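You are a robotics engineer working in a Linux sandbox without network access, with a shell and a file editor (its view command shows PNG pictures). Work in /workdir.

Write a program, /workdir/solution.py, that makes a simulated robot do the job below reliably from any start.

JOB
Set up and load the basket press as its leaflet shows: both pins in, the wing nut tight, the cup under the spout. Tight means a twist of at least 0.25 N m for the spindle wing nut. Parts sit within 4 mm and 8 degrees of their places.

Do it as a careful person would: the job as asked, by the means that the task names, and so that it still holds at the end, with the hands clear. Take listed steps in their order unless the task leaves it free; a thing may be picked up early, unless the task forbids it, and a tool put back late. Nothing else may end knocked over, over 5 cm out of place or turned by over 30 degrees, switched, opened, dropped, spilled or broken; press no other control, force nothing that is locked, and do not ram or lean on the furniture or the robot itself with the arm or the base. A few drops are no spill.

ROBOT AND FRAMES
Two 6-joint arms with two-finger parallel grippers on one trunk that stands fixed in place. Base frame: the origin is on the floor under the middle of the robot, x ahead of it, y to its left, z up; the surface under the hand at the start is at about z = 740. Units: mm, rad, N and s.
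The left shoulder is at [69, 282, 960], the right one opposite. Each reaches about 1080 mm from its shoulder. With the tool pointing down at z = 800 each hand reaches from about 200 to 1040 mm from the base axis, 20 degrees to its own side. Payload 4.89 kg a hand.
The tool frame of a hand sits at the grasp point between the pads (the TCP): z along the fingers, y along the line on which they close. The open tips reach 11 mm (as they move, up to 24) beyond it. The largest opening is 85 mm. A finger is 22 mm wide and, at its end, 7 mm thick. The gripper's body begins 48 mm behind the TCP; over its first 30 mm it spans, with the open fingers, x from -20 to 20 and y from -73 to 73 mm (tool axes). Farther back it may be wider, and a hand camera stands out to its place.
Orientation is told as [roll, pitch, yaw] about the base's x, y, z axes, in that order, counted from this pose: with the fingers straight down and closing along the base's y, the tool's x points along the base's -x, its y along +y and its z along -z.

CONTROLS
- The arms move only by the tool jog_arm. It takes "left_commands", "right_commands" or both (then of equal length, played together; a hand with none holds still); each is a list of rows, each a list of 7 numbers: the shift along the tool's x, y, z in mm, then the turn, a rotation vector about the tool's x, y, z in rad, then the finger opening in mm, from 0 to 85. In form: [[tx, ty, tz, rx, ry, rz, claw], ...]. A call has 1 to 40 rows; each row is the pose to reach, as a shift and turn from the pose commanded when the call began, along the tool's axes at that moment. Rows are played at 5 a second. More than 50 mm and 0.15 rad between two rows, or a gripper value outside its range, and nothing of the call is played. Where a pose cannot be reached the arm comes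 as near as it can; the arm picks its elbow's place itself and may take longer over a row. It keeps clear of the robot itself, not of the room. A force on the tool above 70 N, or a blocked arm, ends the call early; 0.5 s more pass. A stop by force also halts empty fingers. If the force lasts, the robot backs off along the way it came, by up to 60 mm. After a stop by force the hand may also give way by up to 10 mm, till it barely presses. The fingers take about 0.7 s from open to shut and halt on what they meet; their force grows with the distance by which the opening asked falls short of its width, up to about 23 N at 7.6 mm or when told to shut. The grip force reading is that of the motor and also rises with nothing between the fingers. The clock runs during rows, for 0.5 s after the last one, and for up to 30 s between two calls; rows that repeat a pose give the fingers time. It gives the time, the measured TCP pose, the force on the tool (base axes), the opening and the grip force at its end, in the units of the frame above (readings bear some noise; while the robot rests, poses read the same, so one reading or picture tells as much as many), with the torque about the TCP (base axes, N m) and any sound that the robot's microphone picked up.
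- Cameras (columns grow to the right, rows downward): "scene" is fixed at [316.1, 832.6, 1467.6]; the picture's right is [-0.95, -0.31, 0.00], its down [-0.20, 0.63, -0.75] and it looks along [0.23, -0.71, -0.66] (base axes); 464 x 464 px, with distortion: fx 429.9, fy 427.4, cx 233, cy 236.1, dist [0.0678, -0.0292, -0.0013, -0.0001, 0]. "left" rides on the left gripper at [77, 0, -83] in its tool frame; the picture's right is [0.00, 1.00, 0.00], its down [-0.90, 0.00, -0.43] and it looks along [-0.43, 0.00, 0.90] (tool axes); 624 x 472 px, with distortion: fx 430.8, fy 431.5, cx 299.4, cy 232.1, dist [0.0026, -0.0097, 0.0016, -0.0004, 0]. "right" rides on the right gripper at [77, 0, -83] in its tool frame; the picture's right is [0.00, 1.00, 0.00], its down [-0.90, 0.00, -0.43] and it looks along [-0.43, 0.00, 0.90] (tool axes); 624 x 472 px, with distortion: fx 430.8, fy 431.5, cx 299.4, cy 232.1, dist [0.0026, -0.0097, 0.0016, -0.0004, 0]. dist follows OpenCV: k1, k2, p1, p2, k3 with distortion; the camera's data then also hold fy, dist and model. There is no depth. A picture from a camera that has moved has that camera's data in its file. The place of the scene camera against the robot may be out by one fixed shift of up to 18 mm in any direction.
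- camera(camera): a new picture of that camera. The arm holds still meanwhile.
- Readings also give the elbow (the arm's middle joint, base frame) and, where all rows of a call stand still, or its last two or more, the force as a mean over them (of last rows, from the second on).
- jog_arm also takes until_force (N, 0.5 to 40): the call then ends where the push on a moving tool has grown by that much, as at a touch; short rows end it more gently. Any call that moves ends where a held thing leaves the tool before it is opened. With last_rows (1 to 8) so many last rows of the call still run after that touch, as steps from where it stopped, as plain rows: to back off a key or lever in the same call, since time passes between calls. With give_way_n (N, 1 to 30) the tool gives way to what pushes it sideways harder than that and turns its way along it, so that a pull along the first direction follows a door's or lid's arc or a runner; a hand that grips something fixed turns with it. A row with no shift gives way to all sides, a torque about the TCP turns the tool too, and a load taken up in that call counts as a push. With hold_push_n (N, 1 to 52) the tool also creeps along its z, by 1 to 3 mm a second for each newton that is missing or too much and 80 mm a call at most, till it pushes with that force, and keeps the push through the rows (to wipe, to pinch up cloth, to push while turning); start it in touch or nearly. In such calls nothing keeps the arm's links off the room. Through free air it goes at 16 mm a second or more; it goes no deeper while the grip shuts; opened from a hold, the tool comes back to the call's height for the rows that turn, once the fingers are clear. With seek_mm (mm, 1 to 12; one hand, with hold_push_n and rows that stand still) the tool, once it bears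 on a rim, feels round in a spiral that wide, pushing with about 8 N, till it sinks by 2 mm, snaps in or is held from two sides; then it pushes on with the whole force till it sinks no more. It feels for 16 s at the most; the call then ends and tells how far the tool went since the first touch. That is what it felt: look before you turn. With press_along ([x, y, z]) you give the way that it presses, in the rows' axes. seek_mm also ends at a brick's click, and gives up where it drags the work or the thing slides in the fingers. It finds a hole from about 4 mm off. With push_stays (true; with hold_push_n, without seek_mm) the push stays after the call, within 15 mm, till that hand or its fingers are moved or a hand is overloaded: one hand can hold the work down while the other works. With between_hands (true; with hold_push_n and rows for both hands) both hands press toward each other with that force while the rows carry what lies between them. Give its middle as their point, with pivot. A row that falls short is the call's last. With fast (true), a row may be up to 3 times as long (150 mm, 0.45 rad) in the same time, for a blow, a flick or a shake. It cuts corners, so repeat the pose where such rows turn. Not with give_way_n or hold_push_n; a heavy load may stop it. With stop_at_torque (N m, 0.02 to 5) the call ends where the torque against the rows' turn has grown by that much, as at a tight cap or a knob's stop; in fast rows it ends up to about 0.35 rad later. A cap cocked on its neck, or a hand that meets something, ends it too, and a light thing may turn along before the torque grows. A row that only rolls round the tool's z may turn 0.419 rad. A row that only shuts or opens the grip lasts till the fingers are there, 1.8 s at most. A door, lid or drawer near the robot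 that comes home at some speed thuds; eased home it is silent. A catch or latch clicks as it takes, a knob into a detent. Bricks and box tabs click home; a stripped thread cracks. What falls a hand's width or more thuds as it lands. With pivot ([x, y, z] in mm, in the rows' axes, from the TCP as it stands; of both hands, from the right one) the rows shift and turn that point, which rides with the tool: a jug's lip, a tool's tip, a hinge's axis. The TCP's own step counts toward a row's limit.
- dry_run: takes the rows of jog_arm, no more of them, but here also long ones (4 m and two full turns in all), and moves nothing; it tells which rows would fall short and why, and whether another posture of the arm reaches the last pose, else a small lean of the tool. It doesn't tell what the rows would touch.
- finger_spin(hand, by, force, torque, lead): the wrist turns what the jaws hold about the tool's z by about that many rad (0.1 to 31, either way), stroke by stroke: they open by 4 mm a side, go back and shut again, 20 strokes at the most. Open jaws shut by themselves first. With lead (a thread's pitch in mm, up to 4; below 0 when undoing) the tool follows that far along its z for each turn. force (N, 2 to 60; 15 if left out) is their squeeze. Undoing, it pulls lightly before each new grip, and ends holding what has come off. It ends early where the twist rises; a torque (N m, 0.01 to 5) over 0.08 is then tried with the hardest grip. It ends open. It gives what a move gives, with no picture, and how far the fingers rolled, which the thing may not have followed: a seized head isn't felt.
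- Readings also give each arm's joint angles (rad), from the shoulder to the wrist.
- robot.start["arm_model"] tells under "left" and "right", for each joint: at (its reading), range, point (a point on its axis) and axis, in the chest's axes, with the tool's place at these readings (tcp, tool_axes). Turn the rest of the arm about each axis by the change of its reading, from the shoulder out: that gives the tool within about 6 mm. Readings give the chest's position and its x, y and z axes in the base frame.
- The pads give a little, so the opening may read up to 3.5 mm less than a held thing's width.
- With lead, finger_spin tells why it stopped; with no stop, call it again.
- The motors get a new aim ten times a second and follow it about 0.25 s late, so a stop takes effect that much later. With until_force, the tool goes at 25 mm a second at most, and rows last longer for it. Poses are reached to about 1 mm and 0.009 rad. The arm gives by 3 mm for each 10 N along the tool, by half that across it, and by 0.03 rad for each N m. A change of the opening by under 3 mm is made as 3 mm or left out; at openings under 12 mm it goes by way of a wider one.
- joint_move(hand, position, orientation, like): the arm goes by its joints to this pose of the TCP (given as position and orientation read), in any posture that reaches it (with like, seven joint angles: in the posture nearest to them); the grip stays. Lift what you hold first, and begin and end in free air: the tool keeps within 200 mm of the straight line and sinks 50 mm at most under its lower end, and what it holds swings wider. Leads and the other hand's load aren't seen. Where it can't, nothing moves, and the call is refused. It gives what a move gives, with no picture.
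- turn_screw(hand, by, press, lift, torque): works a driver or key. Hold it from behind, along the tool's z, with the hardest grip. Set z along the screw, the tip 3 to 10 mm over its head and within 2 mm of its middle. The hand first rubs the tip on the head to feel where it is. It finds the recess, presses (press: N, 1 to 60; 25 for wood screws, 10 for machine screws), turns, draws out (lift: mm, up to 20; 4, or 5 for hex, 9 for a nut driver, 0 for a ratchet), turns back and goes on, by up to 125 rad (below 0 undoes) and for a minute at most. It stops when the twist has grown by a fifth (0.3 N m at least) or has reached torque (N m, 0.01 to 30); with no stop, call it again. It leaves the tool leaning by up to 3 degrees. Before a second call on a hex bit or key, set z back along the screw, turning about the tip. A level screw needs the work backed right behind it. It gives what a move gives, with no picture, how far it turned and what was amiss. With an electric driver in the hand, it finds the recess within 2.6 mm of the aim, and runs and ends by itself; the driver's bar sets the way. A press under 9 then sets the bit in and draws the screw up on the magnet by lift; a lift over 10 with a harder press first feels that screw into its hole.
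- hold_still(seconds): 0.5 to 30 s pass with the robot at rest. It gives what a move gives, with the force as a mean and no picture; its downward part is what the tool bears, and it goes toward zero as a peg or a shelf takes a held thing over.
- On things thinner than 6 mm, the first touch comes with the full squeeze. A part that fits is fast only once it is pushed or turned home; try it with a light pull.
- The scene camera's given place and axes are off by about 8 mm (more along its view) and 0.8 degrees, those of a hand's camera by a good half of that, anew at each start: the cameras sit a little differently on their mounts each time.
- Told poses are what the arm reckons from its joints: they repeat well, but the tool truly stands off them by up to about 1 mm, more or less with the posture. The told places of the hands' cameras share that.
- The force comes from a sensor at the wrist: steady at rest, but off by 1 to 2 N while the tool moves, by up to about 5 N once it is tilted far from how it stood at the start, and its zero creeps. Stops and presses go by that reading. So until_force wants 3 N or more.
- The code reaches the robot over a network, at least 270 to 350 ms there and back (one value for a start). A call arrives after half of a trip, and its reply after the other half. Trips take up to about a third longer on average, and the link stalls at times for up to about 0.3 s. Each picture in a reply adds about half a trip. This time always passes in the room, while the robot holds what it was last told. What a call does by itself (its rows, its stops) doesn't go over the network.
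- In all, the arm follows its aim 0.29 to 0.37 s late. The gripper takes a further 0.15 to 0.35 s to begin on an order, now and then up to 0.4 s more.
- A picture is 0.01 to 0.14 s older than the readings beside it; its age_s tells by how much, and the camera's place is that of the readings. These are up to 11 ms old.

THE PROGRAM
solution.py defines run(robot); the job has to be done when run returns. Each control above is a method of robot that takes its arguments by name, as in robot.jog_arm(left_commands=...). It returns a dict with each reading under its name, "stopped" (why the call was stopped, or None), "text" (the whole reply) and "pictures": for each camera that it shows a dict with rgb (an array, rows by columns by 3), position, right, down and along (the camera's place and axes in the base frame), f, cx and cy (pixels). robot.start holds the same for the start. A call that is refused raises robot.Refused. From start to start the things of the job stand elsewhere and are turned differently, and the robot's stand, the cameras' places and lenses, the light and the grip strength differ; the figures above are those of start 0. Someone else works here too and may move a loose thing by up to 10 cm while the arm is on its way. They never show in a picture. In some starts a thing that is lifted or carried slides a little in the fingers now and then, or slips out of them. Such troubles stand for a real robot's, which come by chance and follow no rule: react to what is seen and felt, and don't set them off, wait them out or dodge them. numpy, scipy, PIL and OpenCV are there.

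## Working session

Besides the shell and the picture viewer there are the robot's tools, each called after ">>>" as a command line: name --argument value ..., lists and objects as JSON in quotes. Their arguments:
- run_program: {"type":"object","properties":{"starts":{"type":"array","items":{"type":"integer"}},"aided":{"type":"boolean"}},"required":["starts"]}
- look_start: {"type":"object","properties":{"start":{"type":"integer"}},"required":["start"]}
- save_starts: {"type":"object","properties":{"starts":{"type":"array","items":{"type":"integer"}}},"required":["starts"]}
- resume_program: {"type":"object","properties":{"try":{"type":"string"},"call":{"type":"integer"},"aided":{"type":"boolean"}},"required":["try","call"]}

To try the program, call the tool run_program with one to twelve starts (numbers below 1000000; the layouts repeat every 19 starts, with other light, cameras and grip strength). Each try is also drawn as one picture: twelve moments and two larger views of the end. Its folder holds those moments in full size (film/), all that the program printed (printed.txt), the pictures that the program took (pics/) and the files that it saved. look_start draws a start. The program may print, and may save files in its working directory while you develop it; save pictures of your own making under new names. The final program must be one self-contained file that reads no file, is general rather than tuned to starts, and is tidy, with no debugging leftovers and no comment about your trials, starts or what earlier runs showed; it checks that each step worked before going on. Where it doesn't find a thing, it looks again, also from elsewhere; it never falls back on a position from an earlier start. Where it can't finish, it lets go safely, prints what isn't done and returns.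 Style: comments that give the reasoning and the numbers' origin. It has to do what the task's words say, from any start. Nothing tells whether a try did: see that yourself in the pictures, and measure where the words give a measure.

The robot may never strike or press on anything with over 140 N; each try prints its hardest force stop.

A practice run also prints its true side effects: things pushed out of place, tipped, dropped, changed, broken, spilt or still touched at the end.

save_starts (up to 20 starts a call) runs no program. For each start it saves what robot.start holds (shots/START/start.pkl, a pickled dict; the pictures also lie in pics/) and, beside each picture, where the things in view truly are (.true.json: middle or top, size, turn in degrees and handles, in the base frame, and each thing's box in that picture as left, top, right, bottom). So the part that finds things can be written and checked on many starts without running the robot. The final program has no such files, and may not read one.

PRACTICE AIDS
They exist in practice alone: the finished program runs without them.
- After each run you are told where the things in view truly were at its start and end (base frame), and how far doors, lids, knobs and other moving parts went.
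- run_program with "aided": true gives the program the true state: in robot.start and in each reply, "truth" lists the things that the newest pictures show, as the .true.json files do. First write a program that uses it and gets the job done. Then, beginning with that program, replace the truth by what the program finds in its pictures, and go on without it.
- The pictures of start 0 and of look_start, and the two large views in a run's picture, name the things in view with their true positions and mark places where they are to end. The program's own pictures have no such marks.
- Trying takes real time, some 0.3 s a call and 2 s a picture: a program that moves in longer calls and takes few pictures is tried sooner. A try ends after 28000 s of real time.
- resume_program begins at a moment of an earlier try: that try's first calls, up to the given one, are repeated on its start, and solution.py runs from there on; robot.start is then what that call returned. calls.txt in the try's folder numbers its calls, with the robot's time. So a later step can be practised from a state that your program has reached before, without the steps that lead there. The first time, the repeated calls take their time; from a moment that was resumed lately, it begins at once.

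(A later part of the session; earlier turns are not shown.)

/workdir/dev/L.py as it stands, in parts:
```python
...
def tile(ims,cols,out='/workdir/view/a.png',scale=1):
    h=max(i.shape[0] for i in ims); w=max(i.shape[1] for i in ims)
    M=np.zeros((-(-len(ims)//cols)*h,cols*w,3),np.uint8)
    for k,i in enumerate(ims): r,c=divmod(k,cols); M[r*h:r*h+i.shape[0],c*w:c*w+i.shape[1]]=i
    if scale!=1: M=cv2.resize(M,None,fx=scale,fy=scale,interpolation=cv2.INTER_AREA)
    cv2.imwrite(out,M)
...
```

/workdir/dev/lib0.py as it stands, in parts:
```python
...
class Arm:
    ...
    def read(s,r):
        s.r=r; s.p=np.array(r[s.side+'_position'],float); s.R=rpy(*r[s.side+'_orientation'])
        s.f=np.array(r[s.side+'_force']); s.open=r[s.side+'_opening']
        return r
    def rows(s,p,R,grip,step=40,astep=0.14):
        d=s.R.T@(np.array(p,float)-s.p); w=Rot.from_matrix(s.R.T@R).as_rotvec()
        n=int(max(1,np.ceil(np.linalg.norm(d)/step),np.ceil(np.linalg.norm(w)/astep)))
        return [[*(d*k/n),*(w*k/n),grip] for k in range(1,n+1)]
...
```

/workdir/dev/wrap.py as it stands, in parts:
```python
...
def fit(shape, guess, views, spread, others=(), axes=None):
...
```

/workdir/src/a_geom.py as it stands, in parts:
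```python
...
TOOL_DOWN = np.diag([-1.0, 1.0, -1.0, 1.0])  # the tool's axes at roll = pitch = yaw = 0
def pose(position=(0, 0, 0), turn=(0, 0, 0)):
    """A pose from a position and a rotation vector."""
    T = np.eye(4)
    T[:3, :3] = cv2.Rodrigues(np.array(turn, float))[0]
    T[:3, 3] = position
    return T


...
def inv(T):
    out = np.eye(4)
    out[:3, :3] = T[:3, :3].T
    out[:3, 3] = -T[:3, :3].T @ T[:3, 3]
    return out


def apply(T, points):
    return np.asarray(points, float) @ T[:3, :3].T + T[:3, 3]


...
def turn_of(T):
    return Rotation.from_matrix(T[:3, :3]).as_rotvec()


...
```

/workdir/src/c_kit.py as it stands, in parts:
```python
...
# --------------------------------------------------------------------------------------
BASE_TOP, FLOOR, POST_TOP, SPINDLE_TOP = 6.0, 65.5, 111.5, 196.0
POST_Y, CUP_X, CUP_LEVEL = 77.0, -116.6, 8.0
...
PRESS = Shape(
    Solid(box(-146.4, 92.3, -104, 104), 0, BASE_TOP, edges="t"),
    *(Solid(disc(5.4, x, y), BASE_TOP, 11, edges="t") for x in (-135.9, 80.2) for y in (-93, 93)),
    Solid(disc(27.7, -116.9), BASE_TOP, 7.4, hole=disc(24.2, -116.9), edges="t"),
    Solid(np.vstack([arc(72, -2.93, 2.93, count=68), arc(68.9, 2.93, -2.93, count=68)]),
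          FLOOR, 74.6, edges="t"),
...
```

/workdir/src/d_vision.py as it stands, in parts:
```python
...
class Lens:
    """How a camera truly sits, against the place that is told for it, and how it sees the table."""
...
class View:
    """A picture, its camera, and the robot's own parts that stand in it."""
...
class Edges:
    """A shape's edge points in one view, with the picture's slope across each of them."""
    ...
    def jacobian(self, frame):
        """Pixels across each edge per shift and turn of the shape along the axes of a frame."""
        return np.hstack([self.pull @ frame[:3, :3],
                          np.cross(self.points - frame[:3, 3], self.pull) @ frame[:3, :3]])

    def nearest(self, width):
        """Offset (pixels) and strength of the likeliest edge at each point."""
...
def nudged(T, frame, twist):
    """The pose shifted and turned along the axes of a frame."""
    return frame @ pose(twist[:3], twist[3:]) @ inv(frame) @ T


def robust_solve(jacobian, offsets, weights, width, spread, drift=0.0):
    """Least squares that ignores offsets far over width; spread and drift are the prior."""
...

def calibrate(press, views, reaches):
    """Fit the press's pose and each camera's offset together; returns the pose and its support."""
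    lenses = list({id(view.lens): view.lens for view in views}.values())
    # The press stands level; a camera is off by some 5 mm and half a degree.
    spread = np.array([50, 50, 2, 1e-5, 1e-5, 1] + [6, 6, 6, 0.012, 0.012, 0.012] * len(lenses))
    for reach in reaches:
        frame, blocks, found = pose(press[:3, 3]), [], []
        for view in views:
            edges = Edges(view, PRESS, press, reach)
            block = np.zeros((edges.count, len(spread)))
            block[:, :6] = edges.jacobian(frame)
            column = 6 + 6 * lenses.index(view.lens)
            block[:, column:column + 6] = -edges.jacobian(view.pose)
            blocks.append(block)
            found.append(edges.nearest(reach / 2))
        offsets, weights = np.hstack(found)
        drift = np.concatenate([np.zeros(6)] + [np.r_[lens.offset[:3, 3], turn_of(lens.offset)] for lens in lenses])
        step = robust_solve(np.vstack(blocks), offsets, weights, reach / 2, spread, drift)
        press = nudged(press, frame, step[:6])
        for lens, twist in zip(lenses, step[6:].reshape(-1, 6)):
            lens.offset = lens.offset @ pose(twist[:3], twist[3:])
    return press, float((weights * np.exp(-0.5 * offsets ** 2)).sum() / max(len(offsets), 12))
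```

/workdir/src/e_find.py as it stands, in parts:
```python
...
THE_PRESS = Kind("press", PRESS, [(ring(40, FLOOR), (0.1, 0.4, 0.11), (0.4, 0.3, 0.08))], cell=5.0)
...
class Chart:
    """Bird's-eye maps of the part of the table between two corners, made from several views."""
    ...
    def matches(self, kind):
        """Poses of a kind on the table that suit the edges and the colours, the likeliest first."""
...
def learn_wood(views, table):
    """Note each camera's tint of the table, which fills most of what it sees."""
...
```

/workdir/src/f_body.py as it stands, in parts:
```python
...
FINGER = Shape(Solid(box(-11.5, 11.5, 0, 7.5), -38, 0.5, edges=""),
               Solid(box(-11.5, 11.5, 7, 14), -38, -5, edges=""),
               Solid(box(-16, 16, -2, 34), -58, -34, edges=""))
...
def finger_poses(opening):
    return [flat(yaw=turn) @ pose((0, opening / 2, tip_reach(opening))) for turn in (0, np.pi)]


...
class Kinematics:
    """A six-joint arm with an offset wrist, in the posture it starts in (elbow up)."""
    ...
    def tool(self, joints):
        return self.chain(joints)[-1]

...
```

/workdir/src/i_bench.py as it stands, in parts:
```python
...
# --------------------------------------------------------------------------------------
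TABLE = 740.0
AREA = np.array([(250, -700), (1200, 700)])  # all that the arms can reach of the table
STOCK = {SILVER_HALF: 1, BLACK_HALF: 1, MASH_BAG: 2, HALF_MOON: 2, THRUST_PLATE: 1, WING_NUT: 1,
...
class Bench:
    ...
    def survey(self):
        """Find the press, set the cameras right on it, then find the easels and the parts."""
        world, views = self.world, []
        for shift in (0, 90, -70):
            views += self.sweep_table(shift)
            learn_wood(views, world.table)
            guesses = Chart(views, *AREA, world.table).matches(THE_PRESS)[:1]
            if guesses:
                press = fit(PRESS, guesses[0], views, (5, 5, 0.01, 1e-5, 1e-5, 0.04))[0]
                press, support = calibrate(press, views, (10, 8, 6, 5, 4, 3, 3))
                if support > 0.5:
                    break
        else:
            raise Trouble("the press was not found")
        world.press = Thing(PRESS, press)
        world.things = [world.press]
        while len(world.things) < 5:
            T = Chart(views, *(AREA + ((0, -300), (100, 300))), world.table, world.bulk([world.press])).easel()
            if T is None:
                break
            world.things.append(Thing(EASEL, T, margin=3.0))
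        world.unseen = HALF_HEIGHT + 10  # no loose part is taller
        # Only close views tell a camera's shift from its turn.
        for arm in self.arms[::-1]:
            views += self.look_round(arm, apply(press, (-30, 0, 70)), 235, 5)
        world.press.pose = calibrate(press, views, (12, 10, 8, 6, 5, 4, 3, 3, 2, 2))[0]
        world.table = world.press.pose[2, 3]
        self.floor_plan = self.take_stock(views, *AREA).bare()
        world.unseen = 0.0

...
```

View /workdir/view/a.png

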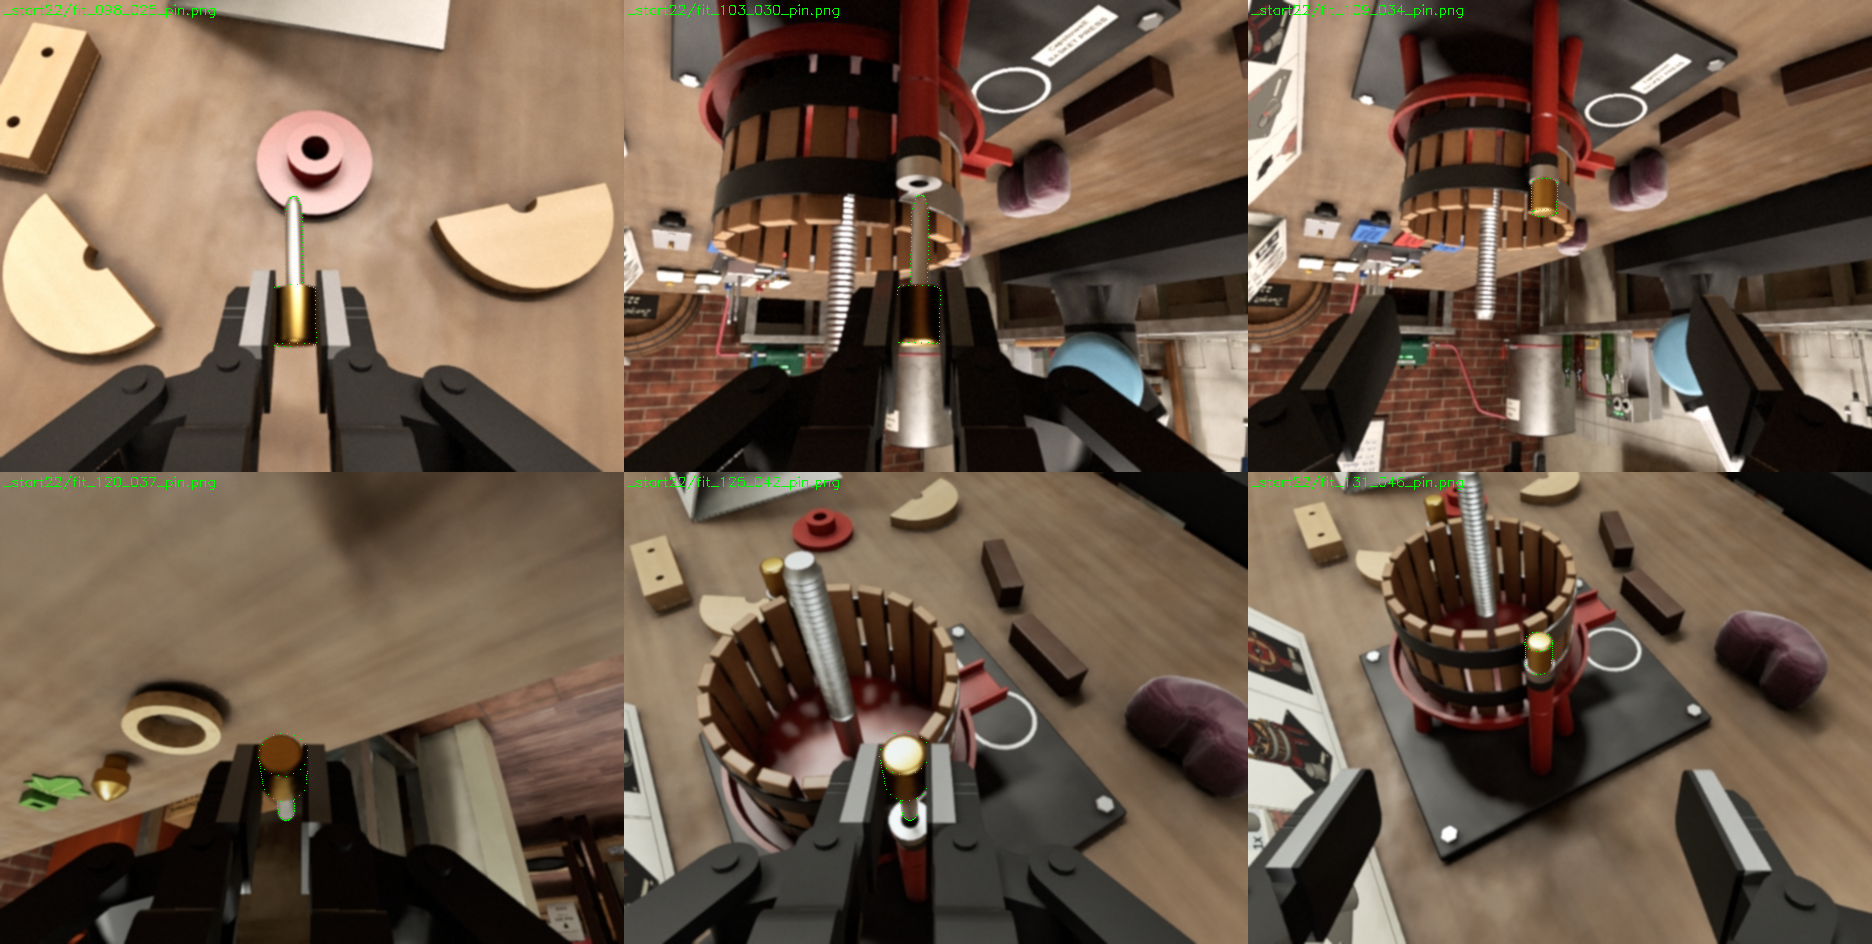

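```bash
cd /workdir && for n in 19 20 21 22 23 24 25 26 27 28 29 30; do echo "== $n"; grep -E "calibrate|measure (black|silver)" runs/015_start$n/printed.txt | cut -c1-250 | head -5; done; sed -n '/===== 0/,$p' runs/015_start28/printed.txt | grep -v "fit " | cut -c1-250 | head -50
```

```text
== 19
[26 51s] calibrate 12 sup 0.80 [633.87  59.75 741.19] [ 0.    0.   -0.04] [(array([-3.34, -1.18, -1.79]), array([-0.93,  0.42,  0.16])), (array([-2.13, -3.67,  0.63]), array([-0.32,  0.12,  0.23]))]
[48 133s] calibrate 22 sup 0.76 [634.24  59.69 740.34] [ 0.    0.   -0.01] [(array([-3.45, -1.68, -1.33]), array([-1.06,  0.47,  0.12])), (array([-2.25, -3.28,  1.59]), array([-0.28,  0.14,  0.28]))]
== 20
[26 51s] calibrate 12 sup 0.79 [635.45 -38.57 741.69] [ 0.  0. -0.] [(array([ 1.6 ,  5.7 , 10.34]), array([ 0.06,  0.03, -0.54])), (array([ 5.7,  5.1, -6.8]), array([-0.68,  0.31, -1.21]))]
[47 126s] calibrate 22 sup 0.67 [635.45 -39.78 739.68] [ 0.    0.   -0.11] [(array([-0.47,  4.6 , 11.16]), array([-0.12,  0.4 , -0.43])), (array([ 4.13,  3.91, -5.66]), array([-0.67,  0.49, -1.22]))]
[66 201s] measure black-hooped half [-0.41  0.35 -0.02] [ 0.06  0.07 -0.35] err 0.4mm 0.4deg TRUE [661.0, -40.0, 842.0] yaw -90.0 tilt 0 (0.3s)
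[87 247s] measure silver-hooped half [-0.76  0.53  0.22] [ 0.01  0.02 -0.14] err 0.9mm 0.1deg TRUE [610.0, -40.0, 842.0] yaw 90.0 tilt 0 (0.3s)
== 21
[26 50s] calibrate 12 sup 0.72 [765.27 -59.52 738.89] [   0.     -0.   -179.94] [(array([-4.86, -0.11,  1.93]), array([0.86, 2.33, 1.08])), (array([-2.18, -2.18,  0.74]), array([ 0.35, -0.25, -0.44]))]
[49 142s] calibrate 22 sup 0.65 [764.6  -60.29 740.95] [ -0.     0.   179.95] [(array([ 5.15, -3.27,  2.45]), array([0.49, 0.41, 0.48])), (array([-3.09, -3.14, -1.96]), array([ 0.1 , -0.28, -0.26]))]
[69 221s] measure black-hooped half [-1.03 -0.01  0.28] [0.03 0.12 0.24] err 1.0mm 0.3deg TRUE [740.0, -60.0, 842.0] yaw 90.0 tilt 0 (0.3s)
[90 265s] measure silver-hooped half [-0.34 -0.02 -0.08] [-0.1  -0.1  -0.12] err 0.4mm 0.2deg TRUE [791.0, -60.0, 842.0] yaw -90.0 tilt 0 (0.3s)
== 22
[26 52s] calibrate 12 sup 0.75 [634.94 110.1  736.08] [0. 0. 0.] [(array([7.12, 1.68, 0.62]), array([-0.05, -0.71, -0.32])), (array([ 2.47,  0.49, -3.87]), array([-0.85, -0.  , -0.29]))]
[47 125s] calibrate 22 sup 0.73 [635.22 109.53 740.08] [ 0.  0. -0.] [(array([ 6.41,  3.76, -3.65]), array([ 0.34, -0.64, -0.45])), (array([ 1.  ,  2.59, -7.57]), array([-0.54,  0.23, -0.26]))]
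[66 197s] measure black-hooped half [-0.17 -0.09  0.15] [-0.13  0.01 -0.04] err 0.2mm 0.1deg TRUE [661.0, 110.0, 842.0] yaw -90.0 tilt 0 (0.4s)
[87 250s] measure silver-hooped half [ 0.01 -0.28  0.31] [-0.1  -0.04 -0.15] err 0.4mm 0.2deg TRUE [609.0, 110.0, 842.0] yaw 90.0 tilt 0 (0.4s)
== 23
[26 52s] calibrate 12 sup 0.79 [634.17   9.19 739.3 ] [ 0.    0.   -0.04] [(array([ 0.73, -2.42,  4.37]), array([ 0.02,  0.07, -0.43])), (array([4.85, 0.69, 1.25]), array([-0.17, -0.62, -0.09]))]
[47 134s] calibrate 22 sup 0.66 [634.07   8.83 740.29] [ 0.    0.   -0.05] [(array([ 2.55, -0.77,  3.33]), array([ 0.3 , -0.36, -0.56])), (array([3.66, 2.1 , 0.68]), array([ 0.14, -0.45,  0.03]))]
== 24
[26 52s] calibrate 12 sup 0.78 [834.63 -39.69 739.59] [-0.    0.    0.03] [(array([-4.19,  0.25,  3.91]), array([0.09, 1.11, 0.85])), (array([-0.88, -2.15, -0.19]), array([-0.58, -0.45,  0.56]))]
[49 134s] calibrate 22 sup 0.70 [834.73 -40.33 739.31] [0.   0.   0.16] [(array([-3.6 , -2.27,  4.96]), array([-0.21,  0.88,  0.37])), (array([-1.53, -2.05,  0.09]), array([-0.62, -0.41,  0.31]))]
[69 211s] measure black-hooped half [ 0.43  0.42 -0.13] [-0.02  0.13  0.03] err 0.7mm 0.1deg TRUE [861.0, -39.0, 842.0] yaw -90.0 tilt 0 (0.3s)
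[90 254s] measure silver-hooped half [ 0.3  -0.18 -0.13] [-0.06 -0.    0.12] err 0.3mm 0.1deg TRUE [808.0, -40.0, 842.0] yaw 90.0 tilt 0 (0.3s)
== 25
[26 54s] calibrate 12 sup 0.80 [634.82  10.65 741.52] [ 0.    0.   -0.02] [(array([-0.07, -0.82, -0.2 ]), array([1.11, 0.17, 0.18])), (array([ -0.9 ,   4.49, -13.74]), array([-0.92,  0.57,  0.01]))]
[48 138s] calibrate 22 sup 0.70 [634.94  10.93 740.25] [ 0.    0.   -0.03] [(array([-0.29, -0.9 ,  0.85]), array([1.1 , 0.23, 0.19])), (array([ -0.15,   4.42, -13.27]), array([-0.9 ,  0.41, -0.06]))]
== 26
[26 52s] calibrate 12 sup 0.65 [635.79  59.12 740.51] [-0.    0.   -0.01] [(array([ 5.91,  0.77, -1.87]), array([0.17, 0.3 , 0.19])), (array([-2.63, -1.45,  2.09]), array([ 0.65,  0.04, -0.01]))]
[47 129s] calibrate 22 sup 0.73 [635.84  59.5  740.41] [0.   0.   0.03] [(array([ 5.49,  0.07, -1.69]), array([0.04, 0.46, 0.15])), (array([-2.62, -1.49,  8.92]), array([ 0.54, -0.26, -0.22]))]
== 27
[26 50s] calibrate 12 sup 0.81 [635.57 110.38 744.76] [-0.    0.   -0.14] [(array([6.06, 3.04, 8.41]), array([-0.97,  0.9 ,  0.55])), (array([  1.79,   3.41, -13.53]), array([0.65, 0.07, 0.37]))]
[48 123s] calibrate 22 sup 0.67 [634.51 110.71 739.38] [ 0.    0.   -0.08] [(array([ 5.04,  2.85, 14.96]), array([-0.8 ,  1.14,  0.7 ])), (array([ 1.36,  0.32, -9.64]), array([0.21, 0.11, 0.28]))]
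[67 198s] measure black-hooped half [ 0.48  0.65 -0.01] [-0.01 -0.25 -0.35] err 0.6mm 0.4deg TRUE [661.0, 110.0, 842.0] yaw -90.0 tilt 0 (0.4s)
[88 250s] measure silver-hooped half [-0.58  0.5   0.14] [0.   0.22 0.25] err 0.8mm 0.3deg TRUE [610.0, 109.0, 842.0] yaw 90.0 tilt 0 (0.3s)
== 28
[26 54s] calibrate 12 sup 0.73 [634.91 111.67 738.87] [ 0.    0.   -0.01] [(array([ 3.31,  0.51, -1.28]), array([ 0.33, -0.71,  0.19])), (array([-1.33,  4.68,  6.9 ]), array([0.11, 0.36, 0.12]))]
[49 142s] calibrate 22 sup 0.63 [634.48 111.12 740.5 ] [ 0.    0.   -0.03] [(array([-0.16,  0.55, -4.64]), array([ 0.47, -0.13,  0.07])), (array([-2.74,  5.61,  5.83]), array([0.3 , 0.59, 0.04]))]
[82 252s] measure black-hooped half [-0.27  0.18  0.15] [ 0.19 -0.01 -0.01] err 0.3mm 0.2deg TRUE [661.0, 110.0, 842.0] yaw -90.0 tilt 0 (0.3s)
== 29
[26 51s] calibrate 12 sup 0.62 [685.13   9.03 747.99] [-0.    0.   -0.01] [(array([ 2.15,  7.81, -7.06]), array([ 0.25, -0.07,  0.22])), (array([-0.95, -4.24, -2.47]), array([-0.02,  0.23,  0.1 ]))]
[48 133s] calibrate 22 sup 0.61 [684.55   9.85 739.66] [0.   0.   0.04] [(array([4.37, 8.19, 2.32]), array([ 0.5 , -0.44,  0.41])), (array([-0.93, -4.79,  5.34]), array([ 0.03,  0.36, -0.29]))]
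[68 212s] measure black-hooped half [-0.08  0.48  0.18] [-0.07  0.06 -0.19] err 0.5mm 0.2deg TRUE [711.0, 10.0, 842.0] yaw -90.0 tilt 0 (0.4s)
[89 257s] measure silver-hooped half [ 0.56 -0.38 -0.03] [ 0.   -0.18 -0.05] err 0.6mm 0.2deg TRUE [658.0, 10.0, 842.0] yaw 90.0 tilt 0 (0.3s)
== 30
[26 54s] calibrate 12 sup 0.82 [736.31  59.93 739.52] [ 0.   -0.   -0.02] [(array([ 0.78, -0.45,  3.07]), array([ 0.06, -0.39,  0.16])), (array([ 2.  , -2.32,  9.86]), array([ 0.07, -0.93, -0.23]))]
[47 125s] calibrate 22 sup 0.67 [735.79  59.77 739.94] [ 0.    0.   -0.06] [(array([ 0.57, -0.7 ,  2.91]), array([ 0.07, -0.38,  0.23])), (array([-0.91, -3.56, 12.74]), array([ 0.1 , -0.11,  0.11]))]
[77 233s] measure black-hooped half [-0.87 -0.32  0.13] [-0.01  0.02 -0.05] err 0.9mm 0.1deg TRUE [760.0, 60.0, 842.0] yaw -90.0 tilt 0 (0.3s)
[98 281s] measure silver-hooped half [-0.35 -0.38  0.15] [0.04 0.07 0.27] err 0.4mm 0.3deg TRUE [709.0, 60.0, 842.0] yaw 90.0 tilt 0 (0.3s)
[50 174s] ===== 0 black-hooped half real 331s
[50 174s] choose black-hooped half: at [697. 324. 776.] left w7.5 cost 1.15 lean 36 G [55.99  9.88 83.47] [ -87.21 -120.03  -28.33] direct True (1.9s)
[52 180s] see_again [698.19 323.15 776.35] TRUE [698.0, 323.0, 776.0] yaw -91.0 tilt 0 (0.1s)
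[57 190s] see_hold [697.72 323.72 866.47] slide [0.41 0.46 0.29] [ 0.25 -0.39  0.82] TRUE [697.0, 324.0, 866.0] yaw -92.0 tilt 1 (0.1s)
[57 190s] take opening 7.2 squeeze 39.7 force [-0.6  0.5 -2.4] (0.4s)
[58 194s]     jog_arm left 11 {} [721.5 192.2 991.4] F [-0.9  0.9 -1.3] T [-0.04 -0.17 -0.04] op 0.0 28.8 stopped in row 7 (left hand): the held thing left the tool; the comman
black-hooped half: the black-hooped half slipped out of the fingers
[64 208s]   find black-hooped half [(np.float64(0.43), array([724., 291., 776.])), (np.float64(0.09), array([647., 191., 776.])), (np.float64(0.08), array([640.,  71., 776.]))]
[64 208s]   find mash bag [(np.float64(0.26), array([579., 302., 767.]))]
[64 208s] review [691.67 182.85 943.88] (2.9s)
[64 208s] choose black-hooped half: at [724. 291. 776.] left w7.5 cost 1.09 lean 36 G [56.3  -7.9  83.47] [-106.65 -106.65  -34.65] direct True (1.8s)
[66 217s] see_again [723.68 290.5  776.34] TRUE [723.0, 290.0, 776.0] yaw -91.0 tilt 0 (0.1s)
[71 228s] see_hold [722.86 291.25 867.39] slide [ 0.41  0.49 -0.06] [ 0.82 -0.49  2.17] TRUE [723.0, 291.0, 867.0] yaw -92.0 tilt 3 (0.1s)
[71 228s] take opening 8.4 squeeze 39.9 force [-0.8  0.7 -1.9] (0.3s)
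[73 232s] see_hold [660.08 110.93 989.69] slide [ 0.18  1.03 -0.45] [ 1.56 -0.41  2.4 ] TRUE [660.0, 111.0, 989.0] yaw -90.0 tilt 1 (0.1s)
[76 241s] see_hold [661.42 111.39 850.07] slide [ 0.56  1.52 -0.33] [ 1.83 -0.18  2.55] TRUE [661.0, 111.0, 849.0] yaw -90.0 tilt 1 (0.2s)
[78 245s]     jog_arm left 7 {'until_force': 4} [690.3 102.2 890.3] F [-0.5  0.2  0.5] T [-0.01 -0.2  -0.07] op 8.4 39.9 stopped in row 7 (left hand): the force on the tool changed by as much
[78 245s] touch_down 1.39 force [-0.5  0.2  0.5] (0.0s)
[78 245s] seat black-hooped half True (0.0s)
[82 252s] measure black-hooped half [-0.27  0.18  0.15] [ 0.19 -0.01 -0.01] err 0.3mm 0.2deg TRUE [661.0, 110.0, 842.0] yaw -90.0 tilt 0 (0.3s)
[82 252s] sits black-hooped half True (0.3s)
[83 254s] ===== 1 silver-hooped half real 415s
[83 254s] choose silver-hooped half: at [364. 429. 776.] left w7.5 cost 1.15 lean 36 G [55.99  9.88 83.47] [ -87.21 -120.03  -28.33] direct True (1.9s)
[85 260s] see_again [364.03 429.23 776.31] TRUE [364.0, 429.0, 776.0] yaw -40.0 tilt 0 (0.1s)
[90 271s] see_hold [364.16 428.47 866.78] slide [-0.88  0.2   0.2 ] [ 0.34 -0.38  0.69] TRUE [363.0, 428.0, 867.0] yaw -41.0 tilt 1 (0.1s)
[90 271s] take opening 7.2 squeeze 39.9 force [ 0.3  0.6 -1.8] (0.4s)
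[91 274s]     jog_arm left 26 {} [434.4 398.1 921.2] F [ 0.5  0.6 -0.1] T [-0.17  0.    0.06] op 0.0 29.3 stopped in row 6 (left hand): the held thing left the tool; the comman heard: thud
silver-hooped half: the silver-hooped half slipped out of the fingers
[97 292s] see_again [427.89 260.09 747.08] TRUE [426.0, 259.0, 747.0] yaw -58.0 tilt 0 (0.1s)
[97 292s]   find silver-hooped half [(np.float64(0.07), array([594., 184., 776.])), (np.float64(0.07), array([447., 624., 776.])), (np.float64(0.06), array([554., 135., 776.]))]
[97 292s]   find mash bag [(np.float64(0.27), array([580., 302., 767.])), (np.float64(0.26), array([541., 467., 767.]))]
[97 292s] review [450.39 375.63 870.64] (4.3s)
[116 340s]   find silver-hooped half [(np.float64(0.18), array([641., 662., 776.])), (np.float64(0.17), array([715., 698., 776.])), (np.float64(0.17), array([696., 690., 776.]))]
[116 340s]   find mash bag [(np.float64(0.28), array([541., 466., 767.])), (np.float64(0.27), array([580., 302., 767.]))]
[142 403s]   find silver-hooped half [(np.float64(0.14), array([617., 680., 776.])), (np.float64(0.13), array([618., 657., 776.])), (np.float64(0.1), array([732., 706., 776.]))]
[142 403s]   find mash bag [(np.float64(0.31), array([579., 303., 767.])), (np.float64(0.3), array([540., 468., 767.]))]
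Stopped: a silver-hooped half was not found
Not done: silver-hooped half, first pin, second pin, back mash bag, front mash bag, back board, front board, first block, second block, thrust plate, wing nut, cup
[143 420s] end, real 586s cpu 88s
```

```bash
cd /workdir && cat > dev/c1.py <<'EOF'
exec(open('/workdir/dev/L.py').read())
def raw_views(name):
    s,L=pickle.load(open(f'/workdir/runs/{name}/log.pkl','rb'))
    lens={k:Lens() for k in('left','right')}; out=[]; last=s
    for i,(n,k,r) in enumerate(L):
        if n=='camera':
            side=k['camera']; fs=[]
            for h in ('left','right'):
                T=pose(last[h+'_position'],Rotation.from_euler('xyz',last[h+'_orientation']).as_rotvec())@TOOL_DOWN
                fs+=[(FINGER,T@F) for F in finger_poses(min(85,last[h+'_opening']))]
                if h==side: tool=T
            v=View(r['pictures'][side],lens[side],fs); v.tool=tool; v.side=side; v.call=i+1; v.truth=r.get('truth'); v.raw=r['pictures'][side]['rgb']; out.append(v)
            if len(out)==22: break
        else: last=r
    return out,lens
def residuals(P,views):
    o=[]
    for v in views:
        T,s=fit(PRESS,P,[v],(2,2,2,1e-5,1e-5,0.004)); o.append((*(T[:3,3]-P[:3,3]),s))
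    return np.array(o)
if __name__=='__main__':
  for n in sys.argv[1:]:
    name=f'015_start{n}'; views,lens=raw_views(name); S=pickle.load(open(f'/workdir/runs/{name}/state0.pkl','rb'))
    for k,(o,w,m) in zip(('left','right'),S['lens']): lens[k].offset=o
    P=S['things'][0][1]; R=residuals(P,views[12:])
    print(n,'rms',np.sqrt((R[:,:3]**2).mean(0)),'max',np.abs(R[:,:3]).max().round(2),'sup',R[:,3].round(2))
EOF
python dev/c1.py 19 20 21 22 23 24 25 26 27 28 29 30; grep -n "'press'\|basket press" -r shots/0/pics/000_scene.true.json | head -3; python - <<'EOF'
import json
d=json.load(open('/workdir/shots/0/pics/000_scene.true.json'))
for t in d['things']: print(t)
EOF
```

```text
19 rms [0.25 0.21 0.22] max 0.63 sup [0.8  0.87 0.83 0.86 0.79 0.82 0.7  0.79 0.72 0.77]
20 rms [0.56 0.69 0.39] max 1.56 sup [0.77 0.78 0.78 0.72 0.79 0.83 0.76 0.84 0.81 0.8 ]
21 rms [0.92 1.03 0.57] max 2.47 sup [0.75 0.77 0.79 0.8  0.83 0.78 0.73 0.8  0.68 0.75]
22 rms [0.15 0.24 0.21] max 0.56 sup [0.75 0.81 0.72 0.78 0.78 0.77 0.73 0.79 0.74 0.76]
23 rms [0.58 0.84 0.24] max 1.98 sup [0.78 0.84 0.85 0.75 0.8  0.79 0.76 0.78 0.75 0.79]
24 rms [0.59 0.59 0.29] max 1.13 sup [0.79 0.78 0.8  0.72 0.82 0.88 0.84 0.88 0.84 0.87]
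25 rms [0.28 0.79 0.31] max 1.72 sup [0.75 0.83 0.8  0.78 0.72 0.84 0.8  0.86 0.82 0.83]
26 rms [0.33 0.16 0.15] max 0.6 sup [0.74 0.77 0.79 0.74 0.72 0.8  0.78 0.79 0.79 0.83]
27 rms [0.81 0.49 0.59] max 1.56 sup [0.85 0.84 0.74 0.84 0.86 0.86 0.82 0.8  0.83 0.83]
28 rms [0.81 0.42 0.25] max 1.83 sup [0.77 0.82 0.81 0.82 0.73 0.72 0.71 0.68 0.72 0.7 ]
29 rms [1.07 1.7  0.52] max 3.6 sup [0.71 0.78 0.78 0.67 0.76 0.83 0.75 0.82 0.79 0.81]
30 rms [0.54 0.74 0.28] max 1.4 sup [0.76 0.83 0.76 0.8  0.82 0.87 0.82 0.87 0.85 0.87]
{'name': 'black-hooped basket half', 'centre': [758.0, 398.0, 776.0], 'size': [170.0, 68.0, 72.0], 'yaw': -54.0, 'tilt': 0, 'foot_top_z': [740.0, 812.0], 'box': [60, 282, 103, 354]}
{'name': 'silver-hooped basket half', 'centre': [613.0, 275.0, 776.0], 'size': [170.0, 68.0, 72.0], 'yaw': 85.0, 'tilt': 0, 'foot_top_z': [740.0, 812.0], 'box': [140, 256, 195, 323]}
{'name': 'basket pin', 'centre': [798.0, -198.0, 747.0], 'size': [14.0, 14.0, 50.0], 'yaw': -80.0, 'tilt': 90, 'foot_top_z': [740.0, 754.0], 'box': [177, 172, 194, 178]}
{'name': 'mash bag', 'centre': [494.0, 274.0, 766.0], 'size': [100.0, 49.0, 52.0], 'yaw': -139.0, 'tilt': 0, 'foot_top_z': [740.0, 792.0], 'box': [210, 296, 253, 330]}
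{'name': 'half-moon board', 'centre': [517.0, -110.0, 747.0], 'size': [101.0, 50.0, 14.0], 'yaw': -90.0, 'tilt': 0, 'foot_top_z': [740.0, 754.0], 'box': [257, 199, 280, 225]}
{'name': 'press block', 'centre': [364.0, 52.0, 753.0], 'size': [22.0, 74.0, 26.0], 'yaw': 55.0, 'tilt': 0, 'foot_top_z': [740.0, 766.0], 'box': [297, 246, 326, 274]}
{'name': 'basket pin', 'centre': [496.0, -271.0, 747.0], 'size': [14.0, 14.0, 50.0], 'yaw': 52.0, 'tilt': 90, 'foot_top_z': [740.0, 754.0], 'box': [281, 175, 293, 185]}
{'name': 'mash bag', 'centre': [405.0, 446.0, 766.0], 'size': [100.0, 49.0, 52.0], 'yaw': 180.0, 'tilt': 0, 'foot_top_z': [740.0, 792.0], 'box': [217, 380, 272, 424]}
{'name': 'half-moon board', 'centre': [409.0, -186.0, 747.0], 'size': [101.0, 50.0, 14.0], 'yaw': -22.0, 'tilt': 0, 'foot_top_z': [740.0, 754.0], 'box': [297, 190, 331, 211]}
{'name': 'press block', 'centre': [436.0, -92.0, 753.0], 'size': [22.0, 74.0, 26.0], 'yaw': 141.0, 'tilt': 0, 'foot_top_z': [740.0, 766.0], 'box': [281, 208, 308, 228]}
{'name': 'thrust plate', 'centre': [603.0, -199.0, 751.0], 'size': [68.0, 65.0, 22.0], 'yaw': -15.0, 'tilt': 0, 'foot_top_z': [740.0, 762.0], 'box': [235, 179, 258, 196]}
{'name': 'must cup', 'centre': [576.0, 452.0, 761.0], 'size': [48.0, 48.0, 42.0], 'yaw': 137.0, 'tilt': 0, 'foot_top_z': [740.0, 782.0], 'box': [140, 357, 168, 391]}
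{'name': 'spindle wing nut', 'centre': [638.0, -101.0, 752.0], 'size': [60.0, 28.0, 24.0], 'yaw': -62.0, 'tilt': 0, 'foot_top_z': [740.0, 764.0], 'box': [219, 192, 229, 207]}
```

```bash
cd /workdir && python - <<'EOF'
import re
p='src/d_vision.py'; s=open(p).read()
i=s.index('def calibrate(')
s=s[:i]+'''def calibrate(press, views, doubts):
    """Fit the press's pose and each camera's offset together; returns the pose and its support.

    Each view is first matched on its own, as far as doubt mm away. That finds the right edges
    even where the camera is still far off.
    """
    lenses = list({id(view.lens): view.lens for view in views}.values())
    # The press stands level on the table; a camera is off by some 5 mm and half a degree.
    spread = np.array([50, 50, 0.5, 1e-5, 1e-5, 1] + [5, 5, 8, 0.01, 0.01, 0.01] * len(lenses))
    for doubt in doubts:
        frame, blocks, found = pose(apply(press, PRESS.middle)), [], []
        for view in views:
            seen = fit(PRESS, press, [view], [doubt] * 3 + [doubt / 600] * 3)[0] if doubt else press
            edges, moved_by = Edges(view, PRESS, seen, 2.5), inv(frame) @ seen @ inv(press) @ frame
            block = np.zeros((edges.count, len(spread)))
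            block[:, :6] = edges.jacobian(frame)
            column = 6 + 6 * lenses.index(view.lens)
            block[:, column:column + 6] = -edges.jacobian(view.pose)
            offsets, weights = edges.nearest(1.25)
            blocks.append(block)
            found.append((offsets + block[:, :6] @ np.r_[moved_by[:3, 3], turn_of(moved_by)],
                          weights * np.exp(-0.5 * offsets ** 2)))
        offsets, weights = np.hstack(found)
        drift = np.concatenate([(0, 0, press[2, 3] - TABLE, 0, 0, 0)]
                               + [np.r_[lens.offset[:3, 3], turn_of(lens.offset)] for lens in lenses])
        step = robust_solve(np.vstack(blocks), offsets, weights, 1.5 + 1.5 * doubt, spread, drift)
        press = nudged(press, frame, step[:6])
        for lens, twist in zip(lenses, step[6:].reshape(-1, 6)):
            lens.offset = lens.offset @ pose(twist[:3], twist[3:])
    return press, float(weights.sum() / max(len(weights), 12))


'''
open(p,'w').write(s)
p='src/i_bench.py'; s=open(p).read()
s=s.replace("TABLE = 740.0\n","")
s=s.replace("calibrate(press, views, (10, 8, 6, 5, 4, 3, 3))","calibrate(press, views, (6, 3, 0))")
s=s.replace("calibrate(press, views, (12, 10, 8, 6, 5, 4, 3, 3, 2, 2))","calibrate(press, views, (4, 2, 1, 0, 0))")
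open(p,'w').write(s)
p='src/c_kit.py'; s=open(p).read()
s=s.replace("BASE_TOP, FLOOR,","TABLE = 740.0  # the table's height in the base frame, as the task gives it\nBASE_TOP, FLOOR,",1)
open(p,'w').write(s)
EOF
cat > dev/c2.py <<'EOF'
exec(open('/workdir/dev/c1.py').read().split("if __name__")[0])
for n in sys.argv[1:]:
    t0=time.time(); name=f'015_start{n}'; views,lens=raw_views(name)
    learn_wood(views[:12],740); g=Chart(views[:12],*AREA,740).matches(THE_PRESS)[0]
    P=fit(PRESS,g,views[:12],(5,5,0.01,1e-5,1e-5,0.04))[0]
    P,s=calibrate(P,views[:12],(6,3,0)); R=residuals(P,views[12:])
    print(n,f'{s:.2f}',P[:3,3],[np.r_[l.offset[:3,3],100*turn_of(l.offset)].round(1) for l in lens.values()],'max',np.abs(R[:,:3]).max().round(2))
    P,s=calibrate(P,views,(4,2,1,0,0)); R=residuals(P,views[12:])
    print(n,f'{s:.2f}',P[:3,3],[np.r_[l.offset[:3,3],100*turn_of(l.offset)].round(1) for l in lens.values()],'rms',np.sqrt((R[:,:3]**2).mean(0)),'max',np.abs(R[:,:3]).max().round(2),round(time.time()-t0),flush=True)
EOF
export OMP_NUM_THREADS=1; (python dev/c2.py 19 20 21 22 23 24 > /tmp/a.txt &  python dev/c2.py 25 26 27 28 29 30 > /tmp/b.txt; wait); cat /tmp/a.txt /tmp/b.txt | sed 's/array//g; s/  */ /g'
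```

```text
19 0.80 [633.87 59.76 740.35] [([-3.4, -0.8, -1.4, -0.8, 0.5, 0.2]), ([-2.2, -3.5, 1.3, -0.3, 0.1, 0.2])] max 0.93
19 0.77 [634.23 59.68 740.32] [([-3.4, -1.6, -1.3, -1.1, 0.5, 0.1]), ([-2.3, -3.3, 1.6, -0.3, 0.1, 0.3])] rms [0.24 0.21 0.22] max 0.58 10
20 0.79 [635.5 -38.54 740.5 ] [([ 1.7, 6.1, 11.3, 0.2, 0. , -0.5]), ([ 5.8, 5.1, -6.1, -0.7, 0.3, -1.3])] max 2.73
20 0.67 [635.37 -39.66 739.76] [([-0.4, 4.8, 11.1, -0.1, 0.4, -0.4]), ([ 4.5, 4.1, -5.9, -0.7, 0.4, -1.2])] rms [0.45 0.6 0.38] max 1.25 10
21 0.80 [765.19 -60.17 740.08] [([ 3.9, -5.1, 2.1, 0.1, 0.8, 0.3]), ([-2.6, -2.3, -0.9, 0.2, -0.3, -0.4])] max 1.79
21 0.65 [765.14 -59.78 739.85] [([ 5.6, -5.7, 2.6, -0. , 0.5, 0.2]), ([-3.4, -3.1, -0.6, 0.1, -0.1, -0.2])] rms [0.58 0.53 0.15] max 1.11 11
22 0.78 [635.3 109.98 739.98] [([ 6.1, 3.7, -3.9, 0.3, -0.5, -0.5]), ([ 1.7, 1.9, -7.5, -0.7, 0.2, -0.2])] max 1.49
22 0.73 [635.22 109.53 740.08] [([ 6.4, 3.7, -3.7, 0.3, -0.6, -0.4]), ([ 1. , 2.6, -7.6, -0.5, 0.2, -0.3])] rms [0.15 0.24 0.21] max 0.56 11
23 0.79 [634.14 9.11 739.76] [([ 0.4, -2.4, 3.8, 0. , 0.1, -0.4]), ([ 4.7, 1.2, 0.8, -0.1, -0.6, -0.1])] max 2.04
23 0.65 [634.08 8.89 740.2 ] [([ 2.2, -0.5, 3.6, 0.4, -0.3, -0.6]), ([ 3.6, 2. , 0.7, 0.1, -0.4, -0. ])] rms [0.56 0.75 0.25] max 1.84 10
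24 0.84 [834.52 -39.8 739.99] [([-2.7, -2.3, 4.1, -0.3, 0.8, 0.6]), ([-1. , -1.9, -0.6, -0.5, -0.5, 0.5])] max 1.62
24 0.71 [834.75 -40.31 739.37] [([-3.6, -2.3, 4.9, -0.2, 0.9, 0.4]), ([-1.4, -2.1, -0. , -0.7, -0.4, 0.3])] rms [0.56 0.56 0.28] max 1.04 11
25 0.80 [634.77 10.64 740.48] [([ 0.2, -0.9, 0.6, 1.1, 0.1, 0.2]), ([ -1.1, 4.9, -13. , -0.8, 0.6, -0. ])] max 1.64
25 0.70 [634.99 10.71 740.16] [([-0.5, -1.4, 0.8, 1. , 0.2, 0.2]), ([ -0.1, 4.2, -13. , -1. , 0.4, -0. ])] rms [0.21 0.66 0.29] max 1.3 9
26 0.79 [635.95 59.4 740.41] [([ 6.1, 1.3, -1.8, 0.3, 0.3, 0.2]), ([-3.3, -0.6, 9.4, 0.7, -0.2, -0.3])] max 1.05
26 0.73 [635.83 59.5 740.4 ] [([ 5.5, 0. , -1.7, 0. , 0.5, 0.1]), ([-2.6, -1.5, 8.9, 0.5, -0.3, -0.2])] rms [0.33 0.16 0.15] max 0.58 10
27 0.86 [635.73 111.14 740.36] [([ 5.9, 3.3, 13.6, -0.9, 1.1, 0.4]), ([ 1.9, 2.1, -10.2, 0.5, 0.1, 0.4])] max 2.74
27 0.67 [634.87 110.56 739.38] [([ 4.5, 2.5, 14.3, -0.9, 1.3, 0.6]), ([ 1.7, 0.1, -9.6, 0.1, 0. , 0.3])] rms [0.7 0.43 0.3 ] max 1.17 11
28 0.73 [635.34 111.08 740.24] [([ 0.5, 1. , -4.1, 0.4, -0.2, 0.1]), ([-1.8, 5.5, 6.3, 0.2, 0.4, 0.3])] max 1.35
28 0.64 [634.52 111.1 740.45] [([-0.3, 0.9, -4.3, 0.5, -0.1, 0.1]), ([-2.7, 5.6, 5.8, 0.3, 0.6, 0.1])] rms [0.74 0.42 0.18] max 1.48 11
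29 0.74 [684.83 10.48 741.17] [([ 6.6, 8.9, 1.2, 0.5, -0.8, 0.4]), ([-1.4, -4.1, 4.3, 0.4, 0.6, -0.3])] max 2.96
29 0.53 [684.77 10.24 739.52] [([ 3.9, 7.7, 2.6, 0.3, -0.3, 0.2]), ([ 3.9, -4.5, 5.4, 0.6, -0.5, -0.2])] rms [0.72 1.12 0.43] max 2.02 11
30 0.85 [735.83 60.5 740.91] [([ 1.3, 0.1, 1.8, 0.2, -0.4, 0.1]), ([-2.7, -2. , 11.5, 0.3, 0.2, -0.3])] max 1.78
30 0.68 [735.69 59.89 739.98] [([ 0.6, -0.5, 2.9, 0.2, -0.4, 0.2]), ([-1.1, -3.2, 12.7, 0.2, -0.1, -0.1])] rms [0.5 0.68 0.24] max 1.37 11
```

```bash
cd /workdir && cat > dev/c3.py <<'EOF'
exec(open('/workdir/dev/c1.py').read().split("if __name__")[0])
class R_: pass
def solve(name,mode):
    views,lens=raw_views(name); S=pickle.load(open(f'/workdir/runs/{name}/state0.pkl','rb'))
    for k,(o,w,m) in zip(('left','right'),S['lens']): lens[k].offset=o
    P=S['things'][0][1]; st=S['start']; chest=pose(st['chest position']); chest[:3,:3]=np.array(st['chest axes']).T
    K={s:Kinematics(st['arm_model'][s],chest,1 if s=='left' else -1) for s in lens}
    frame=pose(apply(P,PRESS.middle)); rows=[]
    for v in views:
        seen=fit(PRESS,P,[v],(2,2,2,.004,.004,.004))[0]; e=Edges(v,PRESS,seen,2.5); m=inv(frame)@seen@inv(P)@frame
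        o,w=e.nearest(1.25); w=0.25*w*np.exp(-.5*o**2); J=e.jacobian(frame); y=o+J@np.r_[m[:3,3],turn_of(m)]
        q=K[v.side].solve(v.tool,-0.2); T0=K[v.side].tool(q); JQ=[]
        for j in range(6):
            d=np.zeros(6); d[j]=1e-4; D=inv(frame)@K[v.side].tool(q+d)@inv(T0)@frame; JQ.append(np.r_[D[:3,3],turn_of(D)]/1e-4)
        rows.append((v,J,-e.jacobian(v.pose),-J@np.array(JQ).T,y,w,o))
    out={}
    for mode in ('plain','joint','joint+base','view'):
        sp=[50,50,.5,1e-5,1e-5,1]+[5,5,8,.01,.01,.01]*2+([0.002 if 'joint' in mode else 1e-7]*12)+[0.6 if 'base' in mode else 1e-6]*6+[0.6 if mode=='view' else 1e-6]*(3*len(views))
        sp=np.array(sp); A=[]
        for i,(v,J,JL,JQ,y,w,o) in enumerate(rows):
            B=np.zeros((len(y),len(sp))); k=v.side=='right'; B[:,:6]=J; B[:,6+6*k:12+6*k]=JL; B[:,18+6*k:24+6*k]=JQ; B[:,30+3*k:33+3*k]=J[:,:3]; B[:,36+3*i:39+3*i]=J[:,:3]; A.append(B)
        A=np.vstack(A); y=np.hstack([r[4] for r in rows]); w=np.hstack([r[5] for r in rows]); o=np.hstack([r[6] for r in rows])
        drift=np.zeros(len(sp)); drift[2]=P[2,3]-740; drift[6:18]=np.concatenate([np.r_[l.offset[:3,3],turn_of(l.offset)] for l in lens.values()])
        x=np.linalg.solve(A.T@(A*w[:,None])+np.diag(sp**-2.),A.T@(w*y)-drift/sp**2)
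        r=y-A@x; L=(drift+x)[6:18]*np.tile([1,1,1,100,100,100],2)
        print(name[-2:],mode.ljust(10),f'excess {np.sqrt(max(0,(w*(r**2-o**2)).sum()/w.sum())):.2f}px',P[:3,3]+x[:3],L.round(1),(x[18:30]*1000).round(1) if 'joint' in mode else '')
for n in sys.argv[1:]: solve(f'015_start{n}',0)
EOF
export OMP_NUM_THREADS=1; python dev/c3.py 20 22 23 27 29 30 | sed 's/  */ /g'
```

```text
20 plain excess 0.80px [635.26 -39.43 739.95] [-0.8 5. 11.1 -0. 0.5 -0.5 4.8 4.5 -6. -0.7 0.4 -1.2] 
20 joint excess 0.24px [635.75 -39.6 740.5 ] [-0.5 4.5 11.1 -0.2 0.4 -0.4 4.5 4.9 -5.4 -0.6 0.6 -1.2] [-1.2 -1.5 0.4 -0.2 -1.3 0.4 -0.7 -0.2 -1.7 -1.2 1.7 -0.4]
20 joint+base excess 0.24px [635.56 -39.62 740.33] [-0.5 4.5 11.1 -0.2 0.4 -0.4 4.5 4.9 -5.4 -0.6 0.6 -1.2] [-0.7 -1.8 0.4 -0.3 -1.4 0.4 -0.3 -0.2 -1.7 -1.2 1.6 -0.4]
20 view excess 0.22px [635.29 -39.16 739.97] [-0.9 4.7 10.8 -0.1 0.5 -0.5 4. 5.1 -5.6 -0.5 0.6 -1.2] 
22 plain excess 0.40px [635.23 109.54 740.08] [ 6.5 3.6 -3.6 0.3 -0.7 -0.4 0.9 2.6 -7.5 -0.5 0.3 -0.3] 
22 joint excess 0.17px [634.98 109.56 740.25] [ 6.3 3.6 -3.3 0.3 -0.6 -0.4 1. 2.9 -7.8 -0.5 0.3 -0.2] [-0.1 -1.8 1.4 0.6 -0.8 -0. 1. 0.5 -0.1 0.3 1.4 -0.1]
22 joint+base excess 0.17px [635.06 109.41 740.2 ] [ 6.3 3.6 -3.3 0.3 -0.6 -0.4 1. 2.9 -7.9 -0.5 0.3 -0.2] [-0.1 -1.5 1.4 0.7 -0.8 -0.1 0.6 -0.2 0.4 0.3 1.4 -0.1]
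22 view excess 0.17px [635.21 109.61 740.03] [ 6.3 3.7 -3.6 0.3 -0.6 -0.4 0.9 2.7 -7.4 -0.5 0.3 -0.3] 
23 plain excess 0.95px [634.37 9.23 739.64] [ 1.6 -0.9 4.5 0.3 -0.2 -0.6 3.5 1.9 1.1 0.1 -0.4 0. ] 
23 joint excess 0.19px [634.46 9.82 740.39] [ 0.9 -1.6 4.8 0. 0.1 -0.8 3.5 2.3 1.2 0.3 -0.4 -0.1] [ 0.3 -3.1 1.2 -1.1 0.2 0.3 0.9 0.7 -2. 0.7 0.1 0.2]
23 joint+base excess 0.18px [634.58 9.53 740.28] [ 0.9 -1.6 4.8 0. 0.1 -0.8 3.5 2.3 1.1 0.3 -0.4 -0.1] [ 0.2 -2.2 0.9 -0.8 0.3 0.3 0.1 -0.7 -1.1 0.6 0.2 0.1]
23 view excess 0.16px [634.41 9.27 739.75] [ 1.1 -1.4 4.1 0.1 0. -0.8 3.7 2.4 1.4 0.2 -0.4 0. ] 
27 plain excess 0.91px [634.76 110.65 739.84] [ 4.2 2.2 13.7 -1. 1.3 0.5 1.5 0.6 -10.2 0.2 0.1 0.3] 
27 joint excess 0.24px [634.95 109.66 739.79] [ 4.2 1.6 13.7 -1.3 1.4 0.5 1. 0.8 -10.5 0.3 0.3 0.3] [ 0.7 -0.6 0.4 -0.1 -1.1 -0. -1.3 1.1 -1.3 -1.7 1.6 0. ]
27 joint+base excess 0.23px [635.09 109.82 739.92] [ 4.2 1.6 13.7 -1.2 1.4 0.5 1. 0.8 -10.6 0.3 0.3 0.3] [-0.4 -0.2 0.5 0. -1.1 -0. -1.7 0.3 -0.7 -1.8 1.6 0. ]
27 view excess 0.15px [634.92 110.79 739.97] [ 4.2 1.6 13.5 -1.2 1.4 0.4 1. 0.7 -10.2 0.3 0.3 0.3] 
29 plain excess 1.33px [685.07 10.72 739.67] [ 3.7 8. 2.4 0.4 -0.2 0.3 1.3 -5.5 5.1 0.1 0.2 -0.1] 
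29 joint excess 0.19px [685.15 10.6 740.6 ] [ 4.4 8.5 2.3 0.6 -0.5 0.4 0.8 -5.6 4.5 0. 0.4 -0.1] [-0.6 -1.5 0.8 1. 1.5 -0.4 -0. -2.6 3.2 1.4 2.2 -0.1]
29 joint+base excess 0.19px [685.09 10.55 740.38] [ 4.4 8.5 2.3 0.6 -0.5 0.4 0.8 -5.6 4.5 0. 0.4 -0.1] [-0.3 -1.6 0.8 1. 1.5 -0.4 0.1 -2.7 3.1 1.4 2.2 -0.1]
29 view excess 0.25px [684.96 10.66 740.01] [ 4.8 8.5 2.1 0.6 -0.5 0.4 0.6 -5.8 4.6 0. 0.4 -0.2] 
30 plain excess 0.90px [735.48 60.29 740.2 ] [ 0.4 -0.3 2.9 0.2 -0.3 0.2 -1.6 -2.7 12.1 0.3 0. -0.3] 
30 joint excess 0.22px [735.54 60.08 740.39] [ 0.5 -0.8 2.7 0. -0.3 0.2 -2.1 -2.2 11.9 0.4 0.2 -0.4] [-0.7 -0.9 0.7 -0.8 -0.8 -0.2 -0.9 0.3 -0.1 -0. 0.8 -0.4]
30 joint+base excess 0.21px [735.28 59.93 740.27] [ 0.5 -0.8 2.7 0. -0.3 0.2 -2.1 -2.2 11.8 0.4 0.2 -0.4] [ 0.2 -0.1 0.2 -0.7 -0.8 -0.2 -0.3 -0.4 0.1 -0.3 0.7 -0.4]
30 view excess 0.09px [735.44 60.37 740.17] [ 0.5 -0.8 2.7 0.1 -0.3 0.3 -2.1 -2.2 12.3 0.5 0.2 -0.4] 
```

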